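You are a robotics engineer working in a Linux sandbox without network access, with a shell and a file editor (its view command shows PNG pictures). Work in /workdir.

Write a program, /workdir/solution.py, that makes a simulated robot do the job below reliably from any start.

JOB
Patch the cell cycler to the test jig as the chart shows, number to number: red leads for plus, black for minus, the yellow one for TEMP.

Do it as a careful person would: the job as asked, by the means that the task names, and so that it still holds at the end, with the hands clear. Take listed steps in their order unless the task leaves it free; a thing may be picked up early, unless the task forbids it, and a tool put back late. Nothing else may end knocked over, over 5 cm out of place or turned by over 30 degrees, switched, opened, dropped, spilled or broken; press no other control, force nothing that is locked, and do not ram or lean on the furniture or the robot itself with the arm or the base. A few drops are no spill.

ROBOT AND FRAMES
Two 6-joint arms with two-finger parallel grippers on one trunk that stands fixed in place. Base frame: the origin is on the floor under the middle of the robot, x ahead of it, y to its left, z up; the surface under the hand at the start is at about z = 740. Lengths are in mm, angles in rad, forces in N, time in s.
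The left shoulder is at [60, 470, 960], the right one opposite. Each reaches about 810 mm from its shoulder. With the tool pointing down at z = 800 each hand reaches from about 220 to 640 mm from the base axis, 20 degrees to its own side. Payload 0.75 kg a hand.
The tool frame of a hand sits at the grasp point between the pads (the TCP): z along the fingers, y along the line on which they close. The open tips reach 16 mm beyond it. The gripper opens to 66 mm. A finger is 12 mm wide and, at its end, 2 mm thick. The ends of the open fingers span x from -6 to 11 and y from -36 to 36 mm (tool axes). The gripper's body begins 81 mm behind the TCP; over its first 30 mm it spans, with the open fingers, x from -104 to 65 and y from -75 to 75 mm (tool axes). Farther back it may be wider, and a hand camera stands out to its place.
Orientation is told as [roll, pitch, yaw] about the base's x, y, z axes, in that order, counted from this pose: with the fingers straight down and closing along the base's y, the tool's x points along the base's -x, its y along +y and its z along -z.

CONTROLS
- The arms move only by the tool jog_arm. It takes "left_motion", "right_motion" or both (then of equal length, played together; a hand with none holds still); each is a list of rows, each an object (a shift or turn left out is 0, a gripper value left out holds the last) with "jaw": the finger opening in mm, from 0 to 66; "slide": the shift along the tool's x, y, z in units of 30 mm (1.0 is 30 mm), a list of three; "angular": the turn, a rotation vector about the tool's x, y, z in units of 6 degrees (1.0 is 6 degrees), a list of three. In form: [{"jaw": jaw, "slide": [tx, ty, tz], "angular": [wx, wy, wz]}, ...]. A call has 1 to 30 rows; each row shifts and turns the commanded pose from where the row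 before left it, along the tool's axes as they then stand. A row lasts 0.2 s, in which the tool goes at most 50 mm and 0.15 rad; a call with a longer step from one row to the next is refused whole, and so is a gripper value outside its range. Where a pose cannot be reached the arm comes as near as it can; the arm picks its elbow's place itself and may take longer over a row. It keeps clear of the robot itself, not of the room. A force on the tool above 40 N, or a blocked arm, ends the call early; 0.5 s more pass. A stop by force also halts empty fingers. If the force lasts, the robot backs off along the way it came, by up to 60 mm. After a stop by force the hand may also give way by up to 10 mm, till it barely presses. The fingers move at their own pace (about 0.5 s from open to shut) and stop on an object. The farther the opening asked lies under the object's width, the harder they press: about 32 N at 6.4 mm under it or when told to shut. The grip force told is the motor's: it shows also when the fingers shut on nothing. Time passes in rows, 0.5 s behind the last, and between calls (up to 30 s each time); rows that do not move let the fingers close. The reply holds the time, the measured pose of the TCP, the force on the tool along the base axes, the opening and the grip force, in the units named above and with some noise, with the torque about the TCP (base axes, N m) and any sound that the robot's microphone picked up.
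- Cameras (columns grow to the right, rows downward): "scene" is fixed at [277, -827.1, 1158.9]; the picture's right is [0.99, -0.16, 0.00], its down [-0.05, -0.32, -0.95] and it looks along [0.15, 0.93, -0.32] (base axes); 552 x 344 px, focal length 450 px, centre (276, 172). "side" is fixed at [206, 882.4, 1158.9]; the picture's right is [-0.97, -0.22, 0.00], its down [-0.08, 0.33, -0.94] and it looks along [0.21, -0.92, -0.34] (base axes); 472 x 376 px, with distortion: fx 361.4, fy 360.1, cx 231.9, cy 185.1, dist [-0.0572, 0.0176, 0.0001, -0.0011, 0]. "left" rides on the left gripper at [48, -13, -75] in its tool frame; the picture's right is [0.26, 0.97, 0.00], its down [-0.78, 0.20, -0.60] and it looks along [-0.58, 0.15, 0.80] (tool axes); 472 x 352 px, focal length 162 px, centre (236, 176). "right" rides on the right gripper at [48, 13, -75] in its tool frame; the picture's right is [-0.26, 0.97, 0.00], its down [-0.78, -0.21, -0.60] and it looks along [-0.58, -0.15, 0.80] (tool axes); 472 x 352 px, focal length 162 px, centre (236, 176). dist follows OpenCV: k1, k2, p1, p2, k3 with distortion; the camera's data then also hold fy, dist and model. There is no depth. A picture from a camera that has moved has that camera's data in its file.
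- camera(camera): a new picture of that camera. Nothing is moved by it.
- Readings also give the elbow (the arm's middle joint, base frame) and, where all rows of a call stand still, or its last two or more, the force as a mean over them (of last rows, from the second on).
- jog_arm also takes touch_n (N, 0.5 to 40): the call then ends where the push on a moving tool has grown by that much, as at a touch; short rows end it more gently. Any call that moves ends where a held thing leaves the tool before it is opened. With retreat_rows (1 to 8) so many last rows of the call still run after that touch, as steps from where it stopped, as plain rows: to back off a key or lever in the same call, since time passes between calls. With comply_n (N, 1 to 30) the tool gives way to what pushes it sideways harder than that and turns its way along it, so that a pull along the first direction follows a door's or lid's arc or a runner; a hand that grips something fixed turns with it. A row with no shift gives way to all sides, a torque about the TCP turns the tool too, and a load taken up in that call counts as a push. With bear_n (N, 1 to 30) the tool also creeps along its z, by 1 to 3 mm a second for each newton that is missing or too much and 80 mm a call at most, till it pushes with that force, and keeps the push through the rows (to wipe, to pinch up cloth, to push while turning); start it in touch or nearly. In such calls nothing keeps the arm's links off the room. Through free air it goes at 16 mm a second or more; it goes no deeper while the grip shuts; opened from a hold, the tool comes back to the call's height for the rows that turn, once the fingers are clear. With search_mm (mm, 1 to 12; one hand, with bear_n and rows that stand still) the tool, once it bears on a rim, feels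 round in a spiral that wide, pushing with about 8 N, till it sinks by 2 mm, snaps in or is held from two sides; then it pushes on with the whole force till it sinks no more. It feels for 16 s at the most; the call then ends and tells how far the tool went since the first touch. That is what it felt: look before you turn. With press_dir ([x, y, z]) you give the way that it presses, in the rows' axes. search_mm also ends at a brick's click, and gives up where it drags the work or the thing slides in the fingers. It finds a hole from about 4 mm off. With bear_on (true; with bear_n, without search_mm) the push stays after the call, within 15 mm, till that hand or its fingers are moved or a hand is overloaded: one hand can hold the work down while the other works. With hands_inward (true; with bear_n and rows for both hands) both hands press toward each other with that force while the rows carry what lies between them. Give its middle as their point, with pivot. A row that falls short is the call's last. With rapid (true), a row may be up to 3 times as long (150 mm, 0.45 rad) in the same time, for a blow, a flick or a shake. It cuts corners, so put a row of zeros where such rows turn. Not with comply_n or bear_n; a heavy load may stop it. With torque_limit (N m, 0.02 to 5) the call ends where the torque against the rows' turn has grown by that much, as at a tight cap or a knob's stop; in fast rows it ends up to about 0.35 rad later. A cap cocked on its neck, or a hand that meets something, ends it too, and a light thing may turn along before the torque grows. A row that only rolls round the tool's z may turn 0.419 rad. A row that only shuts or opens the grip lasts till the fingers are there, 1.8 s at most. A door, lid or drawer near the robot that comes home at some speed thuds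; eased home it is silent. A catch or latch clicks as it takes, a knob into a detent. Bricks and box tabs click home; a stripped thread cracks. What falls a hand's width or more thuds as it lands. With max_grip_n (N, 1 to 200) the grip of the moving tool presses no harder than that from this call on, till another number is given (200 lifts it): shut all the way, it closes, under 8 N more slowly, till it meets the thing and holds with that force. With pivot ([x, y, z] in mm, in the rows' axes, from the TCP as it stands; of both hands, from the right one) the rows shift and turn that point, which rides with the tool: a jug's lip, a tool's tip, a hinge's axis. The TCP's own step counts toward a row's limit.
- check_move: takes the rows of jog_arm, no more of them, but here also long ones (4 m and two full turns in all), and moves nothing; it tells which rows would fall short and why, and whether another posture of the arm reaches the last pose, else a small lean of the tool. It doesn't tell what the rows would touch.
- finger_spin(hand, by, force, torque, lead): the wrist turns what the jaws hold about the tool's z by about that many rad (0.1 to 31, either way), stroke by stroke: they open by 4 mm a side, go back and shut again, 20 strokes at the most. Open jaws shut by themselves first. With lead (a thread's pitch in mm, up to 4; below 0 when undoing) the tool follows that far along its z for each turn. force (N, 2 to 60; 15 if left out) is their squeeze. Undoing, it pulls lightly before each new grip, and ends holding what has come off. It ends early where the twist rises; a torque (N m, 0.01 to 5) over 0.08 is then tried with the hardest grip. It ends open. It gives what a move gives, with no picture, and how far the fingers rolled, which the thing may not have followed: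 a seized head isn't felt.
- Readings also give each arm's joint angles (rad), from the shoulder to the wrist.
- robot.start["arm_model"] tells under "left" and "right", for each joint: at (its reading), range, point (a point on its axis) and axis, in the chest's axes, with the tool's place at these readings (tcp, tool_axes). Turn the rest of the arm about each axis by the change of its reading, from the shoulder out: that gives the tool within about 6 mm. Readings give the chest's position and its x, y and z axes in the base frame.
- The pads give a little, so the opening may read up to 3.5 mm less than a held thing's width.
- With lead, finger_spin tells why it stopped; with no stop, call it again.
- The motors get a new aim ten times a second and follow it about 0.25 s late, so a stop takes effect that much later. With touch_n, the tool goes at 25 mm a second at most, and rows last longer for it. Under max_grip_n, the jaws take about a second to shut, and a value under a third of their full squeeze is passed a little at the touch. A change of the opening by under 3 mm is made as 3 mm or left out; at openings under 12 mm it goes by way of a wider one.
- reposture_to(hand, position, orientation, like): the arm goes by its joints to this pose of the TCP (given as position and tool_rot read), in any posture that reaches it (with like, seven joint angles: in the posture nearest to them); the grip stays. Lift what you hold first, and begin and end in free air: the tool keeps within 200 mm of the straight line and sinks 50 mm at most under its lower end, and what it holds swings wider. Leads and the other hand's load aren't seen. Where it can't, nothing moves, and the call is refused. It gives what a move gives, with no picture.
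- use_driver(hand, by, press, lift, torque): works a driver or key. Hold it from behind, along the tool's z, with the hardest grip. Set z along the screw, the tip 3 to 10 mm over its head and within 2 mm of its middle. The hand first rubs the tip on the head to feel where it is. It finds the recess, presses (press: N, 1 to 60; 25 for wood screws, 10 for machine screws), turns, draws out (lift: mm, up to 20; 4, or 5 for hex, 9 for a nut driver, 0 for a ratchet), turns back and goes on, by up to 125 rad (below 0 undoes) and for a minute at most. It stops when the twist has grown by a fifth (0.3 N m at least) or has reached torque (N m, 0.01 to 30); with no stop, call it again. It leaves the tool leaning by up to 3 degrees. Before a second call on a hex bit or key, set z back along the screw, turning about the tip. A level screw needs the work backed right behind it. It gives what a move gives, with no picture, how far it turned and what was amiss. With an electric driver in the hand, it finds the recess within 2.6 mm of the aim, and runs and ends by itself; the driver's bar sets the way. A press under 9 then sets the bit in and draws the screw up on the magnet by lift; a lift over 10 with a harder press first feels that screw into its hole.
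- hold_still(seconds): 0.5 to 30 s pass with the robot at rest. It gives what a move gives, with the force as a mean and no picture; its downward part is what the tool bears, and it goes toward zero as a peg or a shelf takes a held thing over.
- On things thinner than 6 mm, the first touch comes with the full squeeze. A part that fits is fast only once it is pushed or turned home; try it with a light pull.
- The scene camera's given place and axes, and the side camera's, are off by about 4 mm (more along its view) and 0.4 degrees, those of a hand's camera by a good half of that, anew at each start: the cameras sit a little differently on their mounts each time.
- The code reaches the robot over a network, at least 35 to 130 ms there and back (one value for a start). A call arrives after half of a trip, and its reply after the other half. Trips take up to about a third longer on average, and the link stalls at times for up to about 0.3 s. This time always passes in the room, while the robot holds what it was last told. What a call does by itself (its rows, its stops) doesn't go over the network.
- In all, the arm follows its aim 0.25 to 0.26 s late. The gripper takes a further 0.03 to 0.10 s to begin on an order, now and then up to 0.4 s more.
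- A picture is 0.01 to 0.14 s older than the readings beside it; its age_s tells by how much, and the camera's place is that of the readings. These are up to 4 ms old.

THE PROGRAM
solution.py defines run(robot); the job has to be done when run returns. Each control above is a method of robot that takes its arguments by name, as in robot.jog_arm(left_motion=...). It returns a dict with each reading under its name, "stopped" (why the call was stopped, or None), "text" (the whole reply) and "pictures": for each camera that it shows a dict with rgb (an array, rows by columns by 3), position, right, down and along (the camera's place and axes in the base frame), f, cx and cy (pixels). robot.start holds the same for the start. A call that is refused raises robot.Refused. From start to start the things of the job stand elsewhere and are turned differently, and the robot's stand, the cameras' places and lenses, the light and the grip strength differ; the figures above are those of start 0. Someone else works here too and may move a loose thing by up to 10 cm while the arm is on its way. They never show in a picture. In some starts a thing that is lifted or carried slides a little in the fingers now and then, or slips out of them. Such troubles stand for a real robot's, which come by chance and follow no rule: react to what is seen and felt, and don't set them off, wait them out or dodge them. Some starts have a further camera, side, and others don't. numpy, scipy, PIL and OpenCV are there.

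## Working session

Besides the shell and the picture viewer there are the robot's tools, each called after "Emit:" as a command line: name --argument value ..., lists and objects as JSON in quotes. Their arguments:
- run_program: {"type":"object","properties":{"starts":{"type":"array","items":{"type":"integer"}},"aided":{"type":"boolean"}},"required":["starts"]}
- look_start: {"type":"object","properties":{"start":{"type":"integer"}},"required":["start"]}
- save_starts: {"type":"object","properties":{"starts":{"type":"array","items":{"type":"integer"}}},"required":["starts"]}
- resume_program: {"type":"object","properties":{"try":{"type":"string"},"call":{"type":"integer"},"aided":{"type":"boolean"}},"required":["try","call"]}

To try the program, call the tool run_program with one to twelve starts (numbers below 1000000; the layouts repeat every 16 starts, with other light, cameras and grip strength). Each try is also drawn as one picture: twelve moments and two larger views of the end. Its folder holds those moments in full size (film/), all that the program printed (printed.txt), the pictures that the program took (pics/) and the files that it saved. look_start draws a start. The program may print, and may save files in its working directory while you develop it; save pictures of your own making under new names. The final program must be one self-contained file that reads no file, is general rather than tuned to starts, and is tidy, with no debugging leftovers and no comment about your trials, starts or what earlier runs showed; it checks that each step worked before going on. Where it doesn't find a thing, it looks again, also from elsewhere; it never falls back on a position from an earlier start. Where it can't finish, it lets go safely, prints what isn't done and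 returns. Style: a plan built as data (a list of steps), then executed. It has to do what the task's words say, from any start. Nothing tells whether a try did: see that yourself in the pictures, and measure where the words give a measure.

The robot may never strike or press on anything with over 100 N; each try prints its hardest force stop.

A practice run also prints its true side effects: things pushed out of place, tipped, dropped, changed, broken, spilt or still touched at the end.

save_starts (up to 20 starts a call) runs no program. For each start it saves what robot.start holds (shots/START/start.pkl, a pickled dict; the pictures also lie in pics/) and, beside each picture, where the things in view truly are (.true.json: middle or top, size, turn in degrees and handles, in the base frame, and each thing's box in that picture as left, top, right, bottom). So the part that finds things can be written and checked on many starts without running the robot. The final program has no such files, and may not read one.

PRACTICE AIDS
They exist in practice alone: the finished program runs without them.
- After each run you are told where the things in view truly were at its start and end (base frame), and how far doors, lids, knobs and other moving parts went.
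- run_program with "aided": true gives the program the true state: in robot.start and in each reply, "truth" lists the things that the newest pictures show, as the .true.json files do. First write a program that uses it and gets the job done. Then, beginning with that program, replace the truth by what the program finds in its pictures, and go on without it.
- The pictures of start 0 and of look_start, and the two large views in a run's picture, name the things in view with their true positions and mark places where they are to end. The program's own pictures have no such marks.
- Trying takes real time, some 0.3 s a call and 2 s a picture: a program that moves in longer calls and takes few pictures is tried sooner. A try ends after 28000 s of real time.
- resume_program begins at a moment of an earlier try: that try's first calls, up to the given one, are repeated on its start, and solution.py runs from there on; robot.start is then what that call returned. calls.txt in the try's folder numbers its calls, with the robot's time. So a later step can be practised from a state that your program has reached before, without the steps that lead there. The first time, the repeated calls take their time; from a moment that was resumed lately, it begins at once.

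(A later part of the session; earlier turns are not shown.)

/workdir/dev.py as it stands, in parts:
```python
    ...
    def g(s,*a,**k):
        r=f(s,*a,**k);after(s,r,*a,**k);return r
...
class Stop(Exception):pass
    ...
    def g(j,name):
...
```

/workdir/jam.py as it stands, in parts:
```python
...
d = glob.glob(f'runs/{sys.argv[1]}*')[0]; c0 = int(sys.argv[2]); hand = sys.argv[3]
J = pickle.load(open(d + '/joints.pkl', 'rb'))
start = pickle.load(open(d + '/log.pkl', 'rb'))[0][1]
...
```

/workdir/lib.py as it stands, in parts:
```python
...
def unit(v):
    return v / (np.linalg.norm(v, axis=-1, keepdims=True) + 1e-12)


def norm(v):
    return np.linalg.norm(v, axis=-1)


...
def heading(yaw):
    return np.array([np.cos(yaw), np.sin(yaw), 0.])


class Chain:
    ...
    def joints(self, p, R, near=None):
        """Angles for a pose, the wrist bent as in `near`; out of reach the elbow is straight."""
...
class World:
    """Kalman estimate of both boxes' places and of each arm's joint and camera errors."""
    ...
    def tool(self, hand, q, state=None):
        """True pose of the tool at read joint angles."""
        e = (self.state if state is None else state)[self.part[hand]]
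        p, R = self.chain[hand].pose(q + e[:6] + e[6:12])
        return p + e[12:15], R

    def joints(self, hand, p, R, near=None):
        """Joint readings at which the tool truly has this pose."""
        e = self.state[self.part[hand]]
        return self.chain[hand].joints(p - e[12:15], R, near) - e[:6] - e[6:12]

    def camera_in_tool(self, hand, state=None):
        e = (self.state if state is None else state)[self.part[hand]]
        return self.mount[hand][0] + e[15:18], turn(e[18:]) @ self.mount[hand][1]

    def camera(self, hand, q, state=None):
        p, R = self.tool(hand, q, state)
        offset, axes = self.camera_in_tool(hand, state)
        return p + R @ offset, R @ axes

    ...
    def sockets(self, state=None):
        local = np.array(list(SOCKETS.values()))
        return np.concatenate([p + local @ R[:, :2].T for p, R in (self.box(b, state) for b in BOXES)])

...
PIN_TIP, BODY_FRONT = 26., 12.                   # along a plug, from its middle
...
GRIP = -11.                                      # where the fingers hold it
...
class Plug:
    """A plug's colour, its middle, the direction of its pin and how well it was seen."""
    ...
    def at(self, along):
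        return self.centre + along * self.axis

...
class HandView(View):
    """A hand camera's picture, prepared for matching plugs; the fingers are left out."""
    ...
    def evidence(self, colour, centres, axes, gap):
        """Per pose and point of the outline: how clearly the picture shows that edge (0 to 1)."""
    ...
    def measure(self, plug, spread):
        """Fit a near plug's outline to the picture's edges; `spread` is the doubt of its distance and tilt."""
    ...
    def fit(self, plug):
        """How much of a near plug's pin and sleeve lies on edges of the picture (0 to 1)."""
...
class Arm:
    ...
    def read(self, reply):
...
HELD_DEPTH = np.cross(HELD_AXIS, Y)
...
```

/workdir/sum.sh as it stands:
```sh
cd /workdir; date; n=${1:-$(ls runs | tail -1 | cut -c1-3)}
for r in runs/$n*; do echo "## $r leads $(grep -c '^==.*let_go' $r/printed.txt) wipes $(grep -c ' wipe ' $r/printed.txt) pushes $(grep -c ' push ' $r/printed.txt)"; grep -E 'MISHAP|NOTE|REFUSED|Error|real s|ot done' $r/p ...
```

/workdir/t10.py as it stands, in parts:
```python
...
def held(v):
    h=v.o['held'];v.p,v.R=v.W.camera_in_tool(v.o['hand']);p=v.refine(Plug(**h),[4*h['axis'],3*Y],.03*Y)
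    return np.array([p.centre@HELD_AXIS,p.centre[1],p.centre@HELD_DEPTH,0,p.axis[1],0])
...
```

Emit:
run_program --starts '[4000,70002,103,53,55,52]' --aided true

```text
start 4000: the program ran to its end; ended at 1362 s after 1009 calls; force stops 0; side effects: none; picture: runs/040_start4000/film.png
truly, at the start (base frame, mm): red lead middle [297.0, 329.0, 742.0]; red plug middle [412.0, 335.0, 746.0], turned 85.0 degrees; red plug middle [409.0, 302.0, 746.0], turned 85.0 degrees; black lead middle [304.0, 254.0, 742.0]; black plug middle [418.0, 265.0, 746.0], turned 88.0 degrees; black plug middle [417.0, 232.0, 746.0], turned 88.0 degrees; red lead middle [312.0, 187.0, 742.0]; red plug middle [425.0, 200.0, 746.0], turned 88.0 degrees; red plug middle [425.0, 167.0, 746.0], turned 88.0 degrees; black lead middle [284.0, 102.0, 742.0]; black plug middle [397.0, 129.0, 746.0], turned 97.0 degrees; black plug middle [397.0, 96.0, 746.0], turned 90.0 degrees; yellow lead middle [296.0, 57.0, 743.0]; yellow plug middle [407.0, 63.0, 746.0], turned 82.0 degrees; yellow plug middle [411.0, 29.0, 746.0], turned 84.0 degrees; red lead middle [312.0, -16.0, 742.0]
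truly, at the end (base frame, mm): red lead middle [603.0, 52.0, 853.0]; red plug middle [582.0, -86.0, 794.0], turned -43.0 degrees; red plug middle [550.0, 186.0, 819.0], turned -108.0 degrees; black lead middle [558.0, 50.0, 860.0]; black plug middle [540.0, -87.0, 794.0], turned -47.0 degrees; black plug middle [508.0, 186.0, 819.0], turned -93.0 degrees; red lead middle [604.0, 100.0, 849.0]; red plug middle [580.0, -40.0, 794.0], turned -46.0 degrees; red plug middle [550.0, 232.0, 819.0], turned -85.0 degrees; black lead middle [560.0, 5.0, 855.0]; black plug middle [542.0, -133.0, 794.0], turned -47.0 degrees; black plug middle [508.0, 140.0, 819.0], turned -104.0 degrees; yellow lead middle [581.0, -40.0, 856.0]; yellow plug middle [563.0, -178.0, 794.0], turned -40.0 degrees; yellow plug middle [528.0, 94.0, 819.0], turned -115.0 degrees; red lead middle [604.0, 147.0, 844.0]

start 70002: the program ran to its end; ended at 1230 s after 888 calls; force stops 0; side effects: none; picture: runs/040_start70002/film.png
truly, at the start (base frame, mm): red lead middle [318.0, 293.0, 742.0]; red plug middle [427.0, 329.0, 746.0], turned 100.0 degrees; red plug middle [433.0, 296.0, 746.0], turned 100.0 degrees; black lead middle [321.0, 242.0, 742.0]; black plug middle [434.0, 260.0, 746.0], turned 91.0 degrees; black plug middle [435.0, 227.0, 746.0], turned 91.0 degrees; red lead middle [297.0, 183.0, 742.0]; red plug middle [411.0, 197.0, 746.0], turned 89.0 degrees; red plug middle [410.0, 164.0, 746.0], turned 89.0 degrees; black lead middle [307.0, 108.0, 742.0]; black plug middle [419.0, 131.0, 746.0], turned 93.0 degrees; black plug middle [421.0, 98.0, 746.0], turned 93.0 degrees; yellow lead middle [290.0, 37.0, 742.0]; yellow plug middle [401.0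, 65.0, 746.0], turned 96.0 degrees; yellow plug middle [404.0, 32.0, 746.0], turned 96.0 degrees; red lead middle [312.0, -16.0, 742.0]
truly, at the end (base frame, mm): red lead middle [588.0, 46.0, 852.0]; red plug middle [550.0, -90.0, 794.0], turned -51.0 degrees; red plug middle [552.0, 185.0, 819.0], turned -91.0 degrees; black lead middle [544.0, 45.0, 853.0]; black plug middle [508.0, -93.0, 794.0], turned -44.0 degrees; black plug middle [510.0, 185.0, 819.0], turned -95.0 degrees; red lead middle [587.0, 93.0, 848.0]; red plug middle [546.0, -44.0, 794.0], turned -43.0 degrees; red plug middle [552.0, 231.0, 819.0], turned -90.0 degrees; black lead middle [546.0, -2.0, 855.0]; black plug middle [512.0, -139.0, 794.0], turned -45.0 degrees; black plug middle [510.0, 139.0, 819.0], turned -97.0 degrees; yellow lead middle [569.0, -47.0, 858.0]; yellow plug middle [535.0, -184.0, 794.0], turned -50.0 degrees; yellow plug middle [530.0, 93.0, 819.0], turned -100.0 degrees; red lead middle [585.0, 140.0, 840.0]

start 103: the program ran to its end; ended at 1376 s after 1004 calls; force stops 0; side effects: none; picture: runs/040_start103/film.png
truly, at the start (base frame, mm): red lead middle [291.0, 320.0, 742.0]; red plug middle [406.0, 328.0, 746.0], turned 85.0 degrees; red plug middle [403.0, 295.0, 746.0], turned 85.0 degrees; black lead middle [312.0, 248.0, 742.0]; black plug middle [425.0, 264.0, 746.0], turned 90.0 degrees; black plug middle [425.0, 232.0, 746.0], turned 90.0 degrees; red lead middle [307.0, 183.0, 742.0]; red plug middle [420.0, 200.0, 746.0], turned 90.0 degrees; red plug middle [420.0, 167.0, 746.0], turned 90.0 degrees; black lead middle [308.0, 114.0, 743.0]; black plug middle [418.0, 136.0, 746.0], turned 89.0 degrees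; black plug middle [424.0, 102.0, 746.0], turned 93.0 degrees; yellow lead middle [261.0, 95.0, 743.0]; yellow plug middle [370.0, 59.0, 746.0], turned 68.0 degrees; yellow plug middle [356.0, 31.0, 746.0], turned 64.0 degrees; red lead middle [350.0, -20.0, 742.0]
truly, at the end (base frame, mm): red lead middle [611.0, 100.0, 850.0]; red plug middle [597.0, -41.0, 794.0], turned -36.0 degrees; red plug middle [552.0, 231.0, 819.0], turned -102.0 degrees; black lead middle [565.0, 51.0, 860.0]; black plug middle [556.0, -88.0, 794.0], turned -48.0 degrees; black plug middle [510.0, 185.0, 819.0], turned -94.0 degrees; red lead middle [612.0, 146.0, 847.0]; red plug middle [596.0, 5.0, 794.0], turned -45.0 degrees; red plug middle [552.0, 277.0, 819.0], turned -82.0 degrees; black lead middle [567.0, 6.0, 853.0]; black plug middle [556.0, -134.0, 794.0], turned -33.0 degrees; black plug middle [510.0, 139.0, 819.0], turned -112.0 degrees; yellow lead middle [586.0, -40.0, 855.0]; yellow plug middle [577.0, -180.0, 794.0], turned -53.0 degrees; yellow plug middle [530.0, 93.0, 819.0], turned -101.0 degrees; red lead middle [611.0, 8.0, 852.0]

start 53: the program ran to its end; ended at 1377 s after 993 calls; force stops 0; side effects: none; picture: runs/040_start53/film.png
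truly, at the start (base frame, mm): red lead middle [303.0, 323.0, 742.0]; red plug middle [417.0, 330.0, 746.0], turned 85.0 degrees; red plug middle [414.0, 297.0, 746.0], turned 85.0 degrees; black lead middle [312.0, 248.0, 742.0]; black plug middle [425.0, 265.0, 746.0], turned 90.0 degrees; black plug middle [425.0, 232.0, 746.0], turned 90.0 degrees; red lead middle [315.0, 179.0, 742.0]; red plug middle [428.0, 197.0, 746.0], turned 91.0 degrees; red plug middle [428.0, 164.0, 746.0], turned 91.0 degrees; black lead middle [314.0, 111.0, 742.0]; black plug middle [426.0, 132.0, 746.0], turned 92.0 degrees; black plug middle [428.0, 99.0, 746.0], turned 92.0 degrees; yellow lead middle [312.0, 50.0, 742.0]; yellow plug middle [425.0, 67.0, 746.0], turned 90.0 degrees; yellow plug middle [425.0, 34.0, 746.0], turned 90.0 degrees; red lead middle [311.0, -9.0, 742.0]
truly, at the end (base frame, mm): red lead middle [612.0, 60.0, 858.0]; red plug middle [589.0, -73.0, 801.0], turned -47.0 degrees; red plug middle [552.0, 185.0, 819.0], turned -90.0 degrees; black lead middle [391.0, 234.0, 754.0]; black plug middle [401.0, 109.0, 746.0], turned -89.0 degrees; black plug middle [320.0, 321.0, 746.0], turned -30.0 degrees; red lead middle [616.0, 109.0, 853.0]; red plug middle [591.0, -27.0, 803.0], turned -46.0 degrees; red plug middle [552.0, 231.0, 819.0], turned -85.0 degrees; black lead middle [568.0, 12.0, 857.0]; black plug middle [546.0, -119.0, 794.0], turned -48.0 degrees; black plug middle [510.0, 139.0, 819.0], turned -97.0 degrees; yellow lead middle [584.0, -35.0, 860.0]; yellow plug middle [565.0, -166.0, 794.0], turned -57.0 degrees; yellow plug middle [530.0, 93.0, 819.0], turned -96.0 degrees; red lead middle [614.0, 153.0, 847.0]

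start 55: the program ran to its end; ended at 1327 s after 946 calls; force stops 0; side effects: none; picture: runs/040_start55/film.png
truly, at the start (base frame, mm): red lead middle [291.0, 320.0, 742.0]; red plug middle [406.0, 328.0, 746.0], turned 85.0 degrees; red plug middle [403.0, 295.0, 746.0], turned 85.0 degrees; black lead middle [312.0, 248.0, 742.0]; black plug middle [425.0, 264.0, 746.0], turned 90.0 degrees; black plug middle [425.0, 232.0, 746.0], turned 90.0 degrees; red lead middle [307.0, 183.0, 742.0]; red plug middle [420.0, 200.0, 746.0], turned 90.0 degrees; red plug middle [420.0, 167.0, 746.0], turned 90.0 degrees; black lead middle [308.0, 114.0, 743.0]; black plug middle [418.0, 136.0, 746.0], turned 89.0 degrees; black plug middle [424.0, 102.0, 746.0], turned 93.0 degrees; yellow lead middle [261.0, 95.0, 743.0]; yellow plug middle [370.0, 59.0, 746.0], turned 68.0 degrees; yellow plug middle [356.0, 31.0, 746.0], turned 64.0 degrees; red lead middle [350.0, -20.0, 742.0]
truly, at the end (base frame, mm): red lead middle [603.0, 97.0, 834.0]; red plug middle [596.0, -42.0, 798.0], turned -45.0 degrees; red plug middle [552.0, 231.0, 819.0], turned -167.0 degrees; black lead middle [551.0, 51.0, 854.0]; black plug middle [555.0, -90.0, 794.0], turned -46.0 degrees; black plug middle [510.0, 185.0, 819.0], turned -173.0 degrees; red lead middle [608.0, 147.0, 835.0]; red plug middle [594.0, 4.0, 797.0], turned -40.0 degrees; red plug middle [552.0, 277.0, 819.0], turned -98.0 degrees; black lead middle [548.0, 6.0, 828.0]; black plug middle [556.0, -135.0, 794.0], turned -32.0 degrees; black plug middle [510.0, 139.0, 819.0], turned 83.0 degrees; yellow lead middle [584.0, -41.0, 861.0]; yellow plug middle [577.0, -181.0, 794.0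], turned -55.0 degrees; yellow plug middle [530.0, 93.0, 819.0], turned -99.0 degrees; red lead middle [610.0, 8.0, 855.0]

start 52: the program ran to its end; ended at 1388 s after 1043 calls; force stops 0; side effects: none; picture: runs/040_start52/film.png
truly, at the start (base frame, mm): red lead middle [324.0, 311.0, 742.0]; red plug middle [437.0, 331.0, 746.0], turned 92.0 degrees; red plug middle [438.0, 298.0, 746.0], turned 92.0 degrees; black lead middle [312.0, 248.0, 742.0]; black plug middle [425.0, 264.0, 746.0], turned 90.0 degrees; black plug middle [425.0, 232.0, 746.0], turned 90.0 degrees; red lead middle [277.0, 181.0, 742.0]; red plug middle [390.0, 202.0, 746.0], turned 92.0 degrees; red plug middle [391.0, 169.0, 746.0], turned 92.0 degrees; black lead middle [277.0, 121.0, 742.0]; black plug middle [390.0, 139.0, 746.0], turned 91.0 degrees; black plug middle [390.0, 106.0, 746.0], turned 91.0 degrees; yellow lead middle [313.0, 58.0, 742.0]; yellow plug middle [426.0, 75.0, 746.0], turned 90.0 degrees; yellow plug middle [426.0, 43.0, 746.0], turned 90.0 degrees; red lead middle [312.0, -16.0, 742.0]
truly, at the end (base frame, mm): red lead middle [586.0, 47.0, 852.0]; red plug middle [542.0, -87.0, 794.0], turned -48.0 degrees; red plug middle [552.0, 185.0, 819.0], turned -93.0 degrees; black lead middle [540.0, 45.0, 855.0]; black plug middle [500.0, -88.0, 794.0], turned -46.0 degrees; black plug middle [510.0, 185.0, 819.0], turned -108.0 degrees; red lead middle [586.0, 93.0, 846.0]; red plug middle [541.0, -41.0, 794.0], turned -42.0 degrees; red plug middle [552.0, 231.0, 819.0], turned -104.0 degrees; black lead middle [543.0, 0.0, 856.0]; black plug middle [501.0, -134.0, 794.0], turned -43.0 degrees; black plug middle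 [510.0, 139.0, 819.0], turned -109.0 degrees; yellow lead middle [562.0, -47.0, 859.0]; yellow plug middle [522.0, -179.0, 794.0], turned -51.0 degrees; yellow plug middle [530.0, 93.0, 819.0], turned -115.0 degrees; red lead middle [584.0, 141.0, 839.0]
```

```bash
cd /workdir && sh sum.sh 040 22 | grep -v "test pull\|real s" | cut -c1-150; python - <<'E'
import glob, re, collections
st = collections.defaultdict(list)
for d in sorted(glob.glob('runs/040*')):
    t = open(d + '/printed.txt').read()
    for m in re.finditer(r'KIND (\w+) (\S+)\n  push (\w)(.*?)(snap OK|SILENT OK|SILENT FAIL|snap FAIL|MISHAP)', t, re.S):
        st[m[1], m[2].replace('-0', '0')].append(str(len(re.findall(r'\(-?\d:', m[4]))) + {'snap OK': '', 'SILENT OK': 's'}.get(m[5], 'F'))
for k in sorted(st): print(k, sorted(collections.Counter(st[k]).items(), key=lambda x: int(x[0].strip('sF'))))
E
```

```text
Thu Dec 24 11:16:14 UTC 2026
## runs/040_start103 leads 11 wipes 28 pushes 25
(0:-0.1,-14.0/0,-9) (0:-0.0,-13.8/1,-13) (0:0.8,-12.5/4,-16) (0:0.9,-11.9/4,-17) (0:1.0,-11.4/0,-20) (-2:0.5,-9.2/3,-15)   NOTE 157 jog_arm None ['hea
(-2:9.1,34.5/-6,-4) (0:0.2,-14.1/-2,-9) (0:0.2,-13.6/0,-12) (0:1.1,-12.3/-7,-18) (0:1.2,-11.8/-5,-17)   NOTE 162 jog_arm stopped in row 2 (right hand)
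(0:0.8,-10.5/-1,-2) (-2:0.9,-10.7/-10,-15) (-2:1.1,-7.2/-7,-12)   NOTE 167 jog_arm stopped in row 2 (right hand): the arm was blocked []
(-2:1.1,-5.0/-2,-2)   NOTE 170 jog_arm None ['heard: pop']
  push r [ 2.7 -0.  -4.3] (0:0.3,-7.2/-14,15) (0:0.1,-7.0/-11,20) => [ 0.3 -0.5 -7.1] F20 (0:-0.4,-7.2/-13,21) (0:-0.6,-7.3/-9,24) => [ 0.2 -0.4 -7.3]
(0:0.3,-13.9/-1,-9) (0:0.4,-13.8/-1,-13) (0:0.6,-10.3/4,-14)   NOTE 706 jog_arm None ['heard: pop']
(0:10.1,22.1/-0,-3) (0:0.7,-17.5/-7,-7) (0:0.3,-17.4/-13,-15) (0:0.6,-16.8/-8,-17) (0:0.5,-16.1/-3,-17) (0:0.7,-15.2/-4,-19) (-2:1.0,-14.3/-8,-12)   N
(-2:0.8,-10.9/2,1)   NOTE 716 jog_arm None ['heard: pop']
## runs/040_start4000 leads 11 wipes 27 pushes 26
  push r [-0.1 -0.3 -3.4] (-4:-0.9,-9.0/-4,14) (-4:-1.3,-9.0/-8,23) => [-1.1 -0.5 -9.6] F23 (-4:-1.6,-10.0/-11,25) (-4:-2.0,-10.2/-15,26) => [ -2.2  -
  push r [ 1.9 -0.3 -4.3] (0:0.1,-6.5/-10,15) (0:-0.1,-6.5/-10,21) => [ 0.2 -0.6 -6.7] F21 (0:-0.3,-6.6/-9,22) (0:-0.3,-6.6/-4,25) => [ 0.1 -0.5 -6.8]
(0:0.0,-13.9/-2,-10) (0:0.0,-13.4/-1,-12) (0:0.0,-12.4/4,-15) (0:0.4,-11.9/2,-18) (0:0.6,-11.6/4,-20) (-2:1.0,-10.6/-3,-20)   NOTE 250 jog_arm None ['
MISHAP 2+ 254 255 2+: an arm did not follow its path
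(0:0.4,-11.5/-2,-5) (0:0.5,-11.4/-5,-13) (0:1.1,-10.7/-6,-16) (0:1.7,-8.8/-7,-14)   NOTE 263 jog_arm stopped in row 2 (right hand): the arm was blocke
(0:1.5,-6.9/-1,-4)   NOTE 266 jog_arm None ['heard: pop']
(0:0.7,-13.9/-3,-10) (0:0.5,-14.0/-8,-12) (0:0.5,-11.6/3,-13) (0:0.6,-10.5/1,-17)   NOTE 781 jog_arm None ['heard: pop']
(0:9.6,27.9/0,-3) (0:-1.6,-14.7/-1,-11) (0:-1.1,-13.7/5,-13) (0:0.3,-12.1/3,-19) (0:1.3,-10.4/3,-14)   NOTE 786 jog_arm stopped in row 2 (right hand):
(0:1.8,-8.2/0,1)   NOTE 789 jog_arm None ['heard: pop']
## runs/040_start52 leads 11 wipes 29 pushes 26
(0:-0.7,-16.7/-1,-11) (0:-0.8,-15.1/2,-14) (0:-0.2,-14.4/6,-16) (0:1.1,-12.0/7,-16) (0:2.5,-9.6/4,-19)   NOTE 189 jog_arm None ['heard: pop']
(-2:8.5,19.4/-4,-4) (0:-0.8,-14.6/-5,-10) (0:-0.5,-14.1/-2,-15) (0:0.1,-13.5/-4,-17) (0:1.2,-12.0/-2,-20)   NOTE 194 jog_arm stopped in row 2 (right h
(0:0.8,-10.9/-3,-2) (-2:1.8,-7.0/-1,-9)   NOTE 198 jog_arm None ['heard: pop']
(0:-0.4,-14.1/-4,-13) (0:-0.1,-13.8/-0,-12) (0:0.3,-13.2/1,-16) (0:1.5,-10.6/1,-12)   NOTE 754 jog_arm None ['heard: pop']
(0:13.1,40.5/1,-4) (0:-0.0,-14.5/-3,-11) (0:0.3,-14.2/-4,-13) (0:0.6,-13.5/-2,-15) (0:0.5,-12.6/-5,-18)   NOTE 759 jog_arm None ['heard: pop']
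  push r [-0.9 -0.2 -6.8] (4:0.7,-9.9/13,9) (4:1.3,-9.9/21,19) => [ 0.8  0.2 -9.6] F19 (4:1.4,-9.8/26,22) (4:1.5,-10.1/24,25) => [  1.7   0.1 -10.1] F
## runs/040_start53 leads 10 wipes 24 pushes 21
(0:0.4,-13.9/-2,-9) (0:0.4,-14.2/-4,-13) (0:0.3,-12.5/1,-15) (0:0.5,-12.0/0,-18) (0:0.7,-11.8/-0,-21)   NOTE 171 jog_arm None ['heard: pop']
MISHAP 2+ 174 175 2+: an arm did not follow its path
MISHAP 2+ 182 183 2+: an arm did not follow its path
MISHAP 2+ 190 191 2+: an arm did not follow its path
(0:1.4,-11.1/-9,-6)   NOTE 196 jog_arm None ['heard: pop']
MISHAP 3- 673 674 3-: a plug has shifted in the fingers
MISHAP 3- 710 711 3-: a plug has shifted in the fingers
MISHAP 3- 735 736 3-: the hanging plug is not where it was seen
MISHAP 3- 754 755 3-: the hanging plug is not where it was seen
MISHAP 3- 773 774 3-: the hanging plug is not where it was seen
MISHAP 3- 792 793 3-: the hanging plug is not where it was seen
Not done: no plug in 3- of the cycler, 3- of the jig
## runs/040_start55 leads 11 wipes 23 pushes 23
MISHAP 2+ 189 190 2+: an arm did not follow its path
(0:1.2,-11.6/3,-10) (0:1.4,-10.2/-3,-9) (0:1.8,-9.3/-2,-14)   NOTE 197 jog_arm stopped in row 2 (right hand): the arm was blocked []
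(0:2.3,-6.5/-3,1) (0:2.6,-5.4/-10,-11)   NOTE 201 jog_arm stopped in row 2 (right hand): the arm was blocked ['heard: pop']
MISHAP 2+ 211 212 2+: a plug has shifted in the fingers
(0:-1.9,-16.8/2,-12) (0:-0.8,-15.0/7,-14)   NOTE 679 jog_arm None ['heard: pop']
(0:9.5,10.7/-1,-2) (0:-0.6,-15.7/-5,-12) (0:-0.5,-15.7/-6,-15) (0:-0.3,-15.7/-4,-16) (0:0.1,-15.0/-0,-17)   NOTE 684 jog_arm stopped in row 2 (right h
MISHAP 3- 695 696 3-: a plug has shifted in the fingers
## runs/040_start70002 leads 11 wipes 24 pushes 24
(0:-0.0,-13.5/0,-10) (0:0.0,-13.3/-2,-13) (0:0.7,-12.9/2,-15) (0:0.5,-11.6/2,-17) (0:1.1,-10.7/1,-20)   NOTE 197 jog_arm None ['heard: pop']
(-2:8.4,27.2/-0,-3) (0:0.2,-13.9/-4,-10) (0:0.2,-13.7/-3,-12) (0:0.4,-12.6/-2,-16) (0:1.5,-11.0/-6,-19) (0:1.5,-10.7/-11,-21)   NOTE 203 jog_arm stopp
(-2:1.3,-10.7/1,-3) (-2:0.8,-10.6/-9,-13) (-2:0.7,-10.2/-14,-19) (2:1.8,-5.7/-9,-15)   NOTE 209 jog_arm stopped in row 2 (right hand): the arm was blo
(0:-1.1,-13.8/7,-11) (0:-1.0,-13.5/9,-14) (0:-0.5,-12.7/11,-16) (0:0.2,-11.6/9,-21) (0:0.8,-10.6/9,-22) (-2:0.8,-10.6/5,-22) (-2:0.5,-10.1/-7,-19)   N
(-2:7.2,26.2/-1,-4) (0:0.3,-16.8/-1,-8) (0:0.3,-16.4/-0,-13) (0:0.7,-14.8/-1,-17) (0:0.7,-14.5/-2,-18) (0:0.5,-14.1/-3,-20) (-2:1.0,-13.4/-6,-20) (-2:
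('off', '-2.5') [('0', 1), ('2', 2), ('3', 1), ('4', 5), ('5s', 1), ('6', 4), ('7', 2), ('8', 2), ('12', 4), ('13', 1), ('14', 1)]
('off', '2.5') [('1', 1), ('5s', 2), ('8s', 2), ('10', 2), ('11s', 1), ('11', 1), ('14s', 1), ('16', 2), ('17s', 1), ('17', 2), ('18', 3), ('20s', 1), ('23F', 4), ('27F', 1), ('28F', 1), ('29F', 1)]
('plain', '0') [('1', 3), ('2', 44), ('3', 10), ('4', 5), ('5s', 1), ('6', 1), ('8s', 2), ('10', 4), ('11', 1), ('16', 2), ('17', 1), ('17s', 1), ('19', 1), ('22F', 1)]
('stuck', '-4') [('2', 5), ('3', 1), ('4', 2), ('5s', 2), ('8F', 3), ('9F', 1)]
('stuck', '4') [('5s', 1), ('7F', 2), ('10F', 1)]
```

```bash
cd /workdir && cat > zt.py <<'E'
import sys, glob, pickle, numpy as np
for d in sorted(glob.glob(f'runs/{sys.argv[1]}*')):
    L = pickle.load(open(d + '/log.pkl', 'rb')); seen = []; out = []
    for k, e in L:
        if k != 'cam': continue
        for t in e['truth']:
            if 'plug' not in t['name']: continue
            c = np.array(t['centre']); home = 794.4 if c[1] < 50 else 819.4
            hit = [s for s in seen if np.linalg.norm(s[:2] - c[:2]) < 9]
            if hit:
                if abs(hit[0][2] - c[2]) > 1.5 and c[2] - home < 13: out.append(f"{e['call']}{e['hand'][0]}:{t['name'][0]}{c[1]:.0f}:{c[2] - home:.0f}")
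                if abs(hit[0][2] - c[2]) > 1.5: hit[0][:] = c
            elif c[0] > 480 and abs(c[2] - home) < 1: seen.append(c)
    print(d[5:], len(seen), *out[:40])
E
python zt.py 040; python - <<'E'
import re
for d in ('53', '55'):
    t = open(f'/workdir/runs/040_start{d}/printed.txt').read()
    print(d, *[re.sub(r'\s+', ' ', x[0] or x[1] or x[2]) for x in re.findall(r'== (\S+ plug_in \d+)|(SILENT OK)|AFTER.*?\[\(.*?, (\d+)\.0\]', t)], sep='|')
E
```

```text
040_start103 10 184l:r231:6 194r:r-41:10 198r:r-41:2 202r:r-41:-0 207l:r231:-0 731l:b185:7 739r:b-88:9 743r:b-88:6 758r:b-88:4 765r:b-88:-0 769l:b185:4 772l:b186:-0
040_start4000 11 280l:r231:11 283l:r231:7 291r:r-40:11 295r:r-41:6 298r:r-41:4 302r:r-41:2 307r:r-40:-0 311l:r231:-0 803l:b185:10 823r:b185:8 828r:b-88:-0 832l:b185:4 835l:b186:-0
040_start52 12 211l:r231:7 260l:r231:-0 776l:b184:11 786r:b-88:7 791r:b-88:-0 795l:b185:7 818l:b185:4 832l:b185:8 837l:b185:-0
040_start53 7 210l:r231:10 225r:r-29:5 225r:r231:8 231r:r-28:7 236l:r231:3 239l:r-28:9 239l:r231:-0
040_start55 12 253r:r-41:10 257r:r-41:4
040_start70002 12 226l:r231:7 236r:r-44:10 240r:r-45:5 252r:r-44:-0 257l:r231:-0 640l:b185:10 647r:b-93:10 651r:b-94:7 658r:b185:8 670r:b-93:5 675r:b-93:-0 675r:b185:6 680l:b185:-0
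53|1+ plug_in 56|2+ plug_in 134|794|819|2+ plug_in 202|SILENT OK|801|819|3+ plug_in 276|SILENT OK|799|819|4+ plug_in 366|TEMP plug_in 428|794|819|4- plug_in 508|794|819|3- plug_in 612|SILENT OK|800|SILENT OK|825|3- plug_in 672|3- plug_in 702|2- plug_in 845|SILENT OK|SILENT OK|1- plug_in 930|SILENT OK|SILENT OK
55|1+ plug_in 55|SILENT OK|797|819|2+ plug_in 137|794|SILENT OK|823|2+ plug_in 210|2+ plug_in 237|SILENT OK|798|819|3+ plug_in 312|4+ plug_in 409|TEMP plug_in 470|794|819|4- plug_in 545|794|819|3- plug_in 618|SILENT OK|796|819|3- plug_in 694|3- plug_in 721|794|819|2- plug_in 795|1- plug_in 875|SILENT OK
```

```bash
cd /workdir && cat > jam2.py <<'E'
import sys, glob, pickle, re, numpy as np
from lib import *
want = sys.argv[2].split(','); lim = int(sys.argv[3]); most = int(sys.argv[4]); n = 0
for d in sorted(glob.glob(f'runs/{sys.argv[1]}*')):
    L = pickle.load(open(d + '/log.pkl', 'rb')); J = pickle.load(open(d + '/joints.pkl', 'rb'))
    t = open(d + '/printed.txt').read()
    kinds = re.findall(r'KIND (\w+) (\S+)\n', t)
    starts = [j for j in J if j[6][-3] == 'bear' and j[6][-4] == 'seat']
    starts = [j for k, j in enumerate(starts) if k % 2 == 0]
    cams = [e for k, e in L if k == 'cam']; w = World(L[0][1])
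    for (kind, err), s, nxt in zip(kinds, starts, starts[1:] + [(0, 9999)]):
        seq = []
        for e in cams:
            if s[1] < e['call'] < nxt[1]:
                if e['where'] != 'depth' or e['hand'] != s[0]: break
                seq.append(e)
        if kind not in want or len(seq) < lim or n >= most: continue
        n += 1; out = []
        for e in seq:
            w.state = e['state']; p, R = w.tool(e['hand'], e['q']); g = Plug(**e['held']); grip = p + R @ g.at(GRIP)
            S = w.sockets(); so = S[norm(S - grip).argmin()]; o = heading(w.chain[e['hand']].sign * e['q'][0])
            T = min((x for x in e['truth'] if 'plug' in x['name']), key=lambda x: norm(np.array(x['centre']) - grip), default=None)
            tr = '' if T is None or norm(np.array(T['centre']) - grip) > 30 else ' T%.0f t%s' % (T['centre'][2] - (794 if e['hand'] == 'right' else 819), T.get('tilt'))
            F = [j for j in J if j[0] == e['hand'] and j[1] < e['call']][-1][4]
            out.append('%.1f,%.1f,%.1f/%.0f,%.0f%s' % ((grip - so) @ o, (grip - so) @ np.cross(Z, o), (p + R @ g.at(PIN_TIP) - so)[2], -F @ o, F[2], tr))
        print(d[14:], s[1], s[0][0], kind, err, 'dep %.1f' % (g.at(GRIP) @ HELD_DEPTH), '|'.join(out).replace('tNone', ''))
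E
python jam2.py 040 plain 3 14
```

```text
103 740 r plain 0 dep 6.6 0.3,0.5,-8.0/8,19 T6 t4|0.5,0.2,-9.2/6,24 T5 t4|-0.2,-0.0,-9.9/-8,28 T5 t4|-0.2,-0.1,-10.2/4,23 T5 t3|-0.4,-0.6,-10.8/-15,26 T4 t4|-0.1,0.2,-11.1/12,23 T4 t3|0.4,0.1,-15.2/1,3 T0 t2
4000 110 r plain 0 dep 4.8 -0.6,-0.5,-9.5/-7,22|-0.7,-0.5,-9.6/-3,25|-1.0,-0.6,-10.2/-10,26|-0.5,-0.5,-14.8/-1,3
4000 292 r plain 0 dep 4.6 -0.5,0.1,-8.4/0,18 T6 t3|-0.5,0.1,-9.7/2,23 T4 t3|-0.7,-0.2,-11.9/-10,26 T2 t3|-0.5,0.1,-14.3/0,7 T0 t3
52 238 r plain 0 dep 5.4 -0.8,0.0,-8.6/-4,18 T6 t4|-0.6,0.1,-9.1/3,22 T5 t3|-1.2,-0.1,-10.6/-6,25 T5 t4|-0.4,0.4,-11.8/9,21 T4 t2|-0.6,0.2,-15.9/-12,-1 T0 t2
52 315 r plain 0 dep 4.1 -0.8,0.7,-8.1/-0,20 T6 t4|-0.8,0.7,-8.4/6,23 T6 t4|-1.2,0.4,-10.3/-5,27 T5 t4|-0.3,0.3,-15.8/-2,1 T0 t2
52 646 l plain 0 dep 11.2 -0.2,0.4,-7.8/-9,19 T6 t5|-0.2,0.2,-8.6/-3,24 T6 t5|-1.4,0.0,-9.7/-13,26 T6 t6|-0.1,0.0,-11.7/8,20 T5 t3|-0.6,0.5,-12.7/-10,27 T4 t3|0.7,0.3,-17.8/1,4 T0 t1
52 792 l plain 0 dep 11.4 0.6,-0.7,-7.6/-11,22 T7 t6|0.4,-0.8,-7.7/-14,26 T7 t6|-0.2,-0.6,-8.3/-14,27 T7 t7|-0.2,-1.0,-8.3/0,21 T7 t7|-1.0,-0.7,-8.9/-13,27 T7 t7|0.1,-1.5,-9.2/10,20 T7 t5|1.3,-0.5,-12.0/3,25 T4 t3|1.3,-0.4,-12.1/-2,-1 T4 t3
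53 222 r plain 0 dep 4.6 -0.1,-0.2,-9.0/-5,20 T5 t4|-1.4,0.5,-14.5/-2,25 T5 t4|-0.5,0.3,-12.9/-6,-8 T7 t0|-0.4,0.3,-12.9/-6,-8 T7 t1
53 293 r plain 0 dep 5.9 0.2,0.6,-7.8/-3,22 T7 t5|-0.2,0.7,-8.8/-6,23 T7 t5|-1.2,0.8,-10.6/-12,26 T7 t6|-0.7,1.2,-11.4/13,23 T7 t5|-1.4,0.8,-13.1/-14,27 T6 t5|-0.1,0.9,-14.9/11,21 T4 t3|0.3,0.5,-14.4/-1,-7 T5 t2|0.3,0.5,-14.4/-1,-7 T5 t2
55 254 r plain 0 dep 5.2 -0.5,0.0,-9.8/-3,20 T4 t3|-0.6,0.1,-10.8/-5,22 T4 t3|-1.7,0.4,-13.6/-11,25 T4 t4|-1.7,0.6,-13.8/-19,-11 T4 t3|-1.7,0.6,-13.8/-19,-11 T4 t3
55 487 r plain 0 dep 5.0 0.0,0.1,-11.8/-9,17 T3 t3|-0.0,0.2,-12.7/-3,23 T2 t3|0.2,0.2,-16.1/-14,0 T0 t4
70002 237 r plain 0 dep 4.4 -0.7,0.0,-9.0/-4,20 T5 t3|-0.7,0.3,-9.4/-1,24 T5 t4|-1.4,0.3,-11.3/-5,26 T4 t4|-0.6,0.4,-16.0/2,2 T0 t2
70002 580 r plain 0 dep 4.7 0.0,-0.1,-8.4/0,19 T6 t4|0.1,-0.3,-9.0/-0,24 T5 t4|-0.7,-0.7,-10.5/-14,25 T5 t4|-0.2,-0.1,-11.1/7,24 T5 t3|-0.9,-0.5,-12.5/-13,28 T4 t4|0.3,-0.4,-16.9/-0,1 T0 t1
70002 648 r plain 0 dep 7.0 0.1,-0.6,-7.6/-3,22 T7 t5|0.0,-0.6,-7.7/-3,25 T7 t5|-0.8,-0.4,-8.4/-16,27 T6 t6|-0.4,-0.3,-8.6/3,20 T6 t5|-0.8,-0.7,-9.0/-15,27 T6 t5|0.4,-0.4,-9.9/10,20 T5 t3|0.5,-0.8,-15.3/-3,4 T0 t2
```

```bash
cd /workdir && cat > bias.py <<'E'
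import sys, glob, pickle, re, numpy as np
from lib import *
np.set_printoptions(precision=2, suppress=True, linewidth=200)
rows = []
for di, d in enumerate(sorted(sum((glob.glob(f'runs/{r}*') for r in sys.argv[1:]), []))):
    L = pickle.load(open(d + '/log.pkl', 'rb')); J = pickle.load(open(d + '/joints.pkl', 'rb'))
    cams = [e for k, e in L if k == 'cam']; w = World(L[0][1])
    homes = [np.array(t['centre']) for e in cams for t in e['truth'] if 'plug' in t['name'] and t['centre'][2] in (794, 819) and t['centre'][0] > 480 and (t.get('tilt') or 0) < 2]
    homes = np.array(homes)
    for e in cams:
        if e['where'] != 'depth': continue
        last = [j for j in J if j[0] == e['hand'] and j[1] < e['call']][-1]
        if 'sweep' not in last[6]: continue
        w.state = e['state']; p, R = w.tool(e['hand'], e['q']); g = Plug(**e['held']); grip = p + R @ g.at(GRIP); tip = p + R @ g.at(PIN_TIP)
        S = w.sockets(); so = S[norm(S - tip).argmin()]; o = unit(R @ HELD_DEPTH * [1, 1, 0])
        T = min((x for x in e['truth'] if 'plug' in x['name']), key=lambda x: norm(np.array(x['centre']) - grip), default=None)
        if T is None or norm(np.array(T['centre']) - grip) > 30: continue
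        c = np.array(T['centre']); near = homes[norm((homes - c)[:, :2]) < 8]
        if not len(near) or c[2] - near[0][2] > 11.5: continue
        h = near.mean(0); dep = 14.3 - (c[2] - h[2]); lever = (37 - dep / 2) / (26 - dep / 2)
        rows.append([di, e['hand'] == 'right', g.colour == 'black', (c - h) @ o * lever, (grip - so) @ o, (tip - so) @ o, g.at(GRIP) @ HELD_DEPTH, T.get('tilt') or 0, -(tip - so)[2] - dep])
r = np.array(rows, float); err = r[:, 3] - r[:, 4]
print(len(r), 'err', err.mean().round(2), err.std().round(2), 'depth err', r[:, 8].mean().round(2), r[:, 8].std().round(2))
for nm, m in (('left', r[:, 1] == 0), ('right', r[:, 1] == 1), ('black', r[:, 2] == 1), ('colour', r[:, 2] == 0), ('dep<6.5', r[:, 6] < 6.5), ('dep>6.5', r[:, 6] > 6.5)): print(nm, m.sum(), err[m].mean().round(2), err[m].std().round(2), end='; ')
print(); print('per start/hand', np.array([[err[(r[:, 0] == k) & (r[:, 1] == h)].mean() for k in np.unique(r[:, 0])] for h in (0, 1)]))
dd = r[:, 6] - np.where(r[:, 6] > 6.5, 8.3, 3.5)
for nm, A in (('tip', [r[:, 5]]), ('tip,grip', [r[:, 5], r[:, 4]]), ('dep', [dd]), ('all', [r[:, 5], r[:, 4], dd])):
    A = np.c_[np.ones(len(r)), np.array(A).T]; x = np.linalg.lstsq(A, err, rcond=None)[0]; print(nm, x, (err - A @ x).std().round(2))
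E
python bias.py 039 040
```

```text
130 err -0.35 0.91 depth err -0.49 0.34
left 69 -0.36 0.92; right 61 -0.34 0.9; black 55 -0.75 0.83; colour 75 -0.06 0.85; dep<6.5 58 -0.27 0.87; dep>6.5 72 -0.41 0.93; 
per start/hand [[-0.09 -0.93 -0.4  -0.63  0.16  0.61 -1.03 -0.95 -0.19 -0.72]
 [ 0.23 -0.6  -0.23 -0.18 -0.22 -0.67 -0.34 -0.18 -0.22 -0.69]]
tip [-0.33 -0.05] 0.91
tip,grip [-0.34 -0.2   0.16] 0.9
dep [-0.15 -0.33] 0.85
all [-0.16 -0.24  0.27 -0.35] 0.84
```

```bash
cd /workdir && sed -e "s/if 'sweep' not in last\[6\]: continue/if 'sweep' in last[6] or last[4][2] < 14: continue/" -e "s/c\[2\] - near\[0\]\[2\] > 11.5/not 2 < c[2] - near[0][2] < 11.5/" -e "s/ - dep\])/ - dep, (c - h) @ np.cross(Z, o) * lever, (grip - so) @ np.cross(Z, o), -last[4] @ o])/" -e '/^dd = /,$d' -e '/per start/d' bias.py > bias2.py && cat >> bias2.py <<'E'
print()
for t in range(1, 10):
    m = r[:, 7] == t
    if m.any(): print('tilt', t, m.sum(), 'back', (r[m, 3] < 0).sum(), '|ahead| %.1f |side| %.1f side %.1f' % (abs(r[m, 3]).mean(), abs(r[m, 9]).mean(), (r[m, 9] * (2 * r[m, 1] - 1)).mean()), 'err %.1f' % err[m].mean())
A = np.c_[np.ones(len(r)), r[:, 11]]; x = np.linalg.lstsq(A, err, rcond=None)[0]; print('err vs thrust', x * [1, 10])
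E
python bias2.py 039; python bias2.py 040
```

```text
16 err -0.54 0.82 depth err -0.11 0.36
left 6 0.06 0.96; right 10 -0.9 0.42; black 15 -0.48 0.81; colour 1 -1.39 0.0; dep<6.5 10 -0.9 0.42; dep>6.5 6 0.06 0.96; 
tilt 2 3 back 2 |ahead| 1.2 |side| 1.0 side 0.2 err -1.4
tilt 3 6 back 4 |ahead| 1.4 |side| 0.3 side 0.2 err -0.5
tilt 4 6 back 4 |ahead| 1.6 |side| 1.0 side 0.9 err -0.5
tilt 5 1 back 0 |ahead| 3.3 |side| 1.0 side 1.0 err 1.4
err vs thrust [-0.55  1.3 ]
162 err -1.33 2.11 depth err 0.52 1.16
left 69 -1.05 2.45; right 93 -1.54 1.79; black 83 -1.92 1.34; colour 79 -0.71 2.55; dep<6.5 58 -0.55 2.04; dep>6.5 104 -1.76 2.03; 
tilt 2 11 back 5 |ahead| 1.0 |side| 0.5 side 0.2 err -0.6
tilt 3 38 back 25 |ahead| 1.6 |side| 0.6 side 0.3 err -0.5
tilt 4 53 back 30 |ahead| 1.9 |side| 0.6 side 0.1 err -0.2
tilt 5 27 back 26 |ahead| 2.5 |side| 0.7 side -0.5 err -2.7
tilt 6 15 back 15 |ahead| 3.0 |side| 0.9 side -0.3 err -2.9
tilt 7 10 back 10 |ahead| 3.7 |side| 0.9 side -0.6 err -3.4
tilt 8 1 back 1 |ahead| 3.3 |side| 0.6 side -0.6 err -3.5
tilt 9 7 back 7 |ahead| 3.9 |side| 0.9 side -0.5 err -3.2
err vs thrust [-1.23  1.26]
```

```bash
cd /workdir && cat > slide_data.py <<'E'
import sys, glob, pickle, re, numpy as np
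from lib import *
out = []
for d in sorted(sum((glob.glob(f'runs/{r}*') for r in sys.argv[1:]), [])):
    L = pickle.load(open(d + '/log.pkl', 'rb')); J = pickle.load(open(d + '/joints.pkl', 'rb'))
    cams = [e for k, e in L if k == 'cam']; w = World(L[0][1]); held = {}
    text = open(d + '/printed.txt').read()
    snapped = {id(L[int(n)][1]) for n in re.findall(r'snap OK\n  AFTER (\d+)', text)}
    for e in cams:
        if e['where'] != 'depth': continue
        last = [j for j in J if j[0] == e['hand'] and j[1] < e['call']][-1]
        if 'sweep' in last[6]: held[e['hand']] = e['held']; continue
        w.state = e['state']; p, R = w.tool(e['hand'], e['q']); g = Plug(**held[e['hand']]); tip = p + R @ g.at(PIN_TIP)
        S = w.sockets(); so = S[norm(S - tip).argmin()]
        T = min((x for x in e['truth'] if 'plug' in x['name']), key=lambda x: norm(np.array(x['centre']) - so), default=None)
        if id(e) in snapped: high = 0
        elif T is None or norm(np.array(T['centre']) - so) > 30: continue
        else: high = max(0, T['centre'][2] - (794.3 if e['hand'] == 'right' else 819.3))
        out.append(dict(run=d[5:], call=e['call'], pic=e['pic'], cam=w.camera(e['hand'], e['q']), mount=w.camera_in_tool(e['hand']), width=e['width'], held=vars(g), tool=(p, R), socket=so, high=high, raw=(tip - so)[2] + 14.3))
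pickle.dump(out, open('slide.pkl', 'wb')); print(len(out))
E
python slide_data.py 039 040; cat > slide_t.py <<'E'
import pickle, numpy as np
from lib import *
from multiprocessing import Pool
np.set_printoptions(precision=1, suppress=True, linewidth=200)
D = pickle.load(open('slide.pkl', 'rb'))
def one(e):
    view = HandView(e['pic'], e['mount'], e['mount'], e['width']); held = Plug(**e['held'])
    plug = max((view.measure(Plug(held.colour, held.at(s), held.axis), (1.3, .1)) for s in (-7.5, -6, -4, -2.5, -1, .5, 2)), key=lambda p: view.fit(p) - .015 * norm(p.centre - held.centre))
    a = -(plug.centre - held.centre) @ held.axis
    s = np.arange(-2, 9, .25); n = len(s); best = []
    for y in (-.6, -.3, 0, .3, .6):
        ev = np.nan_to_num(view.evidence(held.colour, held.at(np.c_[-s]) + y * Y, np.tile(held.axis, (n, 1)), .6)).mean(-1); best.append(ev[:, 4:8].sum(1))
    return e['high'], e['raw'], e['raw'] + a, e['raw'] + s[np.max(best, 0).argmax()], held.colour == 'black'
r = np.array(Pool(8).map(one, D))
for k in (1, 2, 3):
    for nm, m in (('home', r[:, 0] < .5), ('high', r[:, 0] > 1.5)):
        for b in (0, 1):
            mm = m & (r[:, 4] == b); print(k, nm, 'black' if b else 'colour', mm.sum(), np.percentile((r[:, k] - r[:, 0])[mm], [0, 2, 10, 50, 90, 98, 100]))
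E
nproc; python slide_t.py
```

```text
344
2
1 home colour 66 [-5.3 -4.1 -2.   0.2  0.6  0.7  0.7]
1 home black 50 [-5.6 -5.  -3.5 -0.1  0.5  0.7  0.8]
1 high colour 109 [-6.6 -6.1 -3.3  0.   0.8  1.1  1.2]
1 high black 119 [-7.7 -6.9 -2.8  0.   0.7  1.   1.2]
2 home colour 66 [-0.1 -0.   0.1  0.5  0.8  0.8  1. ]
2 home black 50 [-6.8 -0.9 -0.2  0.1  0.6  0.8  0.8]
2 high colour 109 [0.2 0.3 0.5 0.9 1.2 1.5 1.6]
2 high black 119 [-0.4  0.2  0.4  0.8  1.3  1.4  2.2]
3 home colour 66 [-1.4 -1.4 -1.2 -0.8 -0.   0.3  0.4]
3 home black 50 [-7.1 -4.1 -1.5 -0.8 -0.3  0.   0.3]
3 high colour 109 [-1.6 -1.3  0.5  1.2  1.6  1.8  2.1]
3 high black 119 [-1.8 -1.4 -0.   0.9  1.6  1.9  2. ]
```

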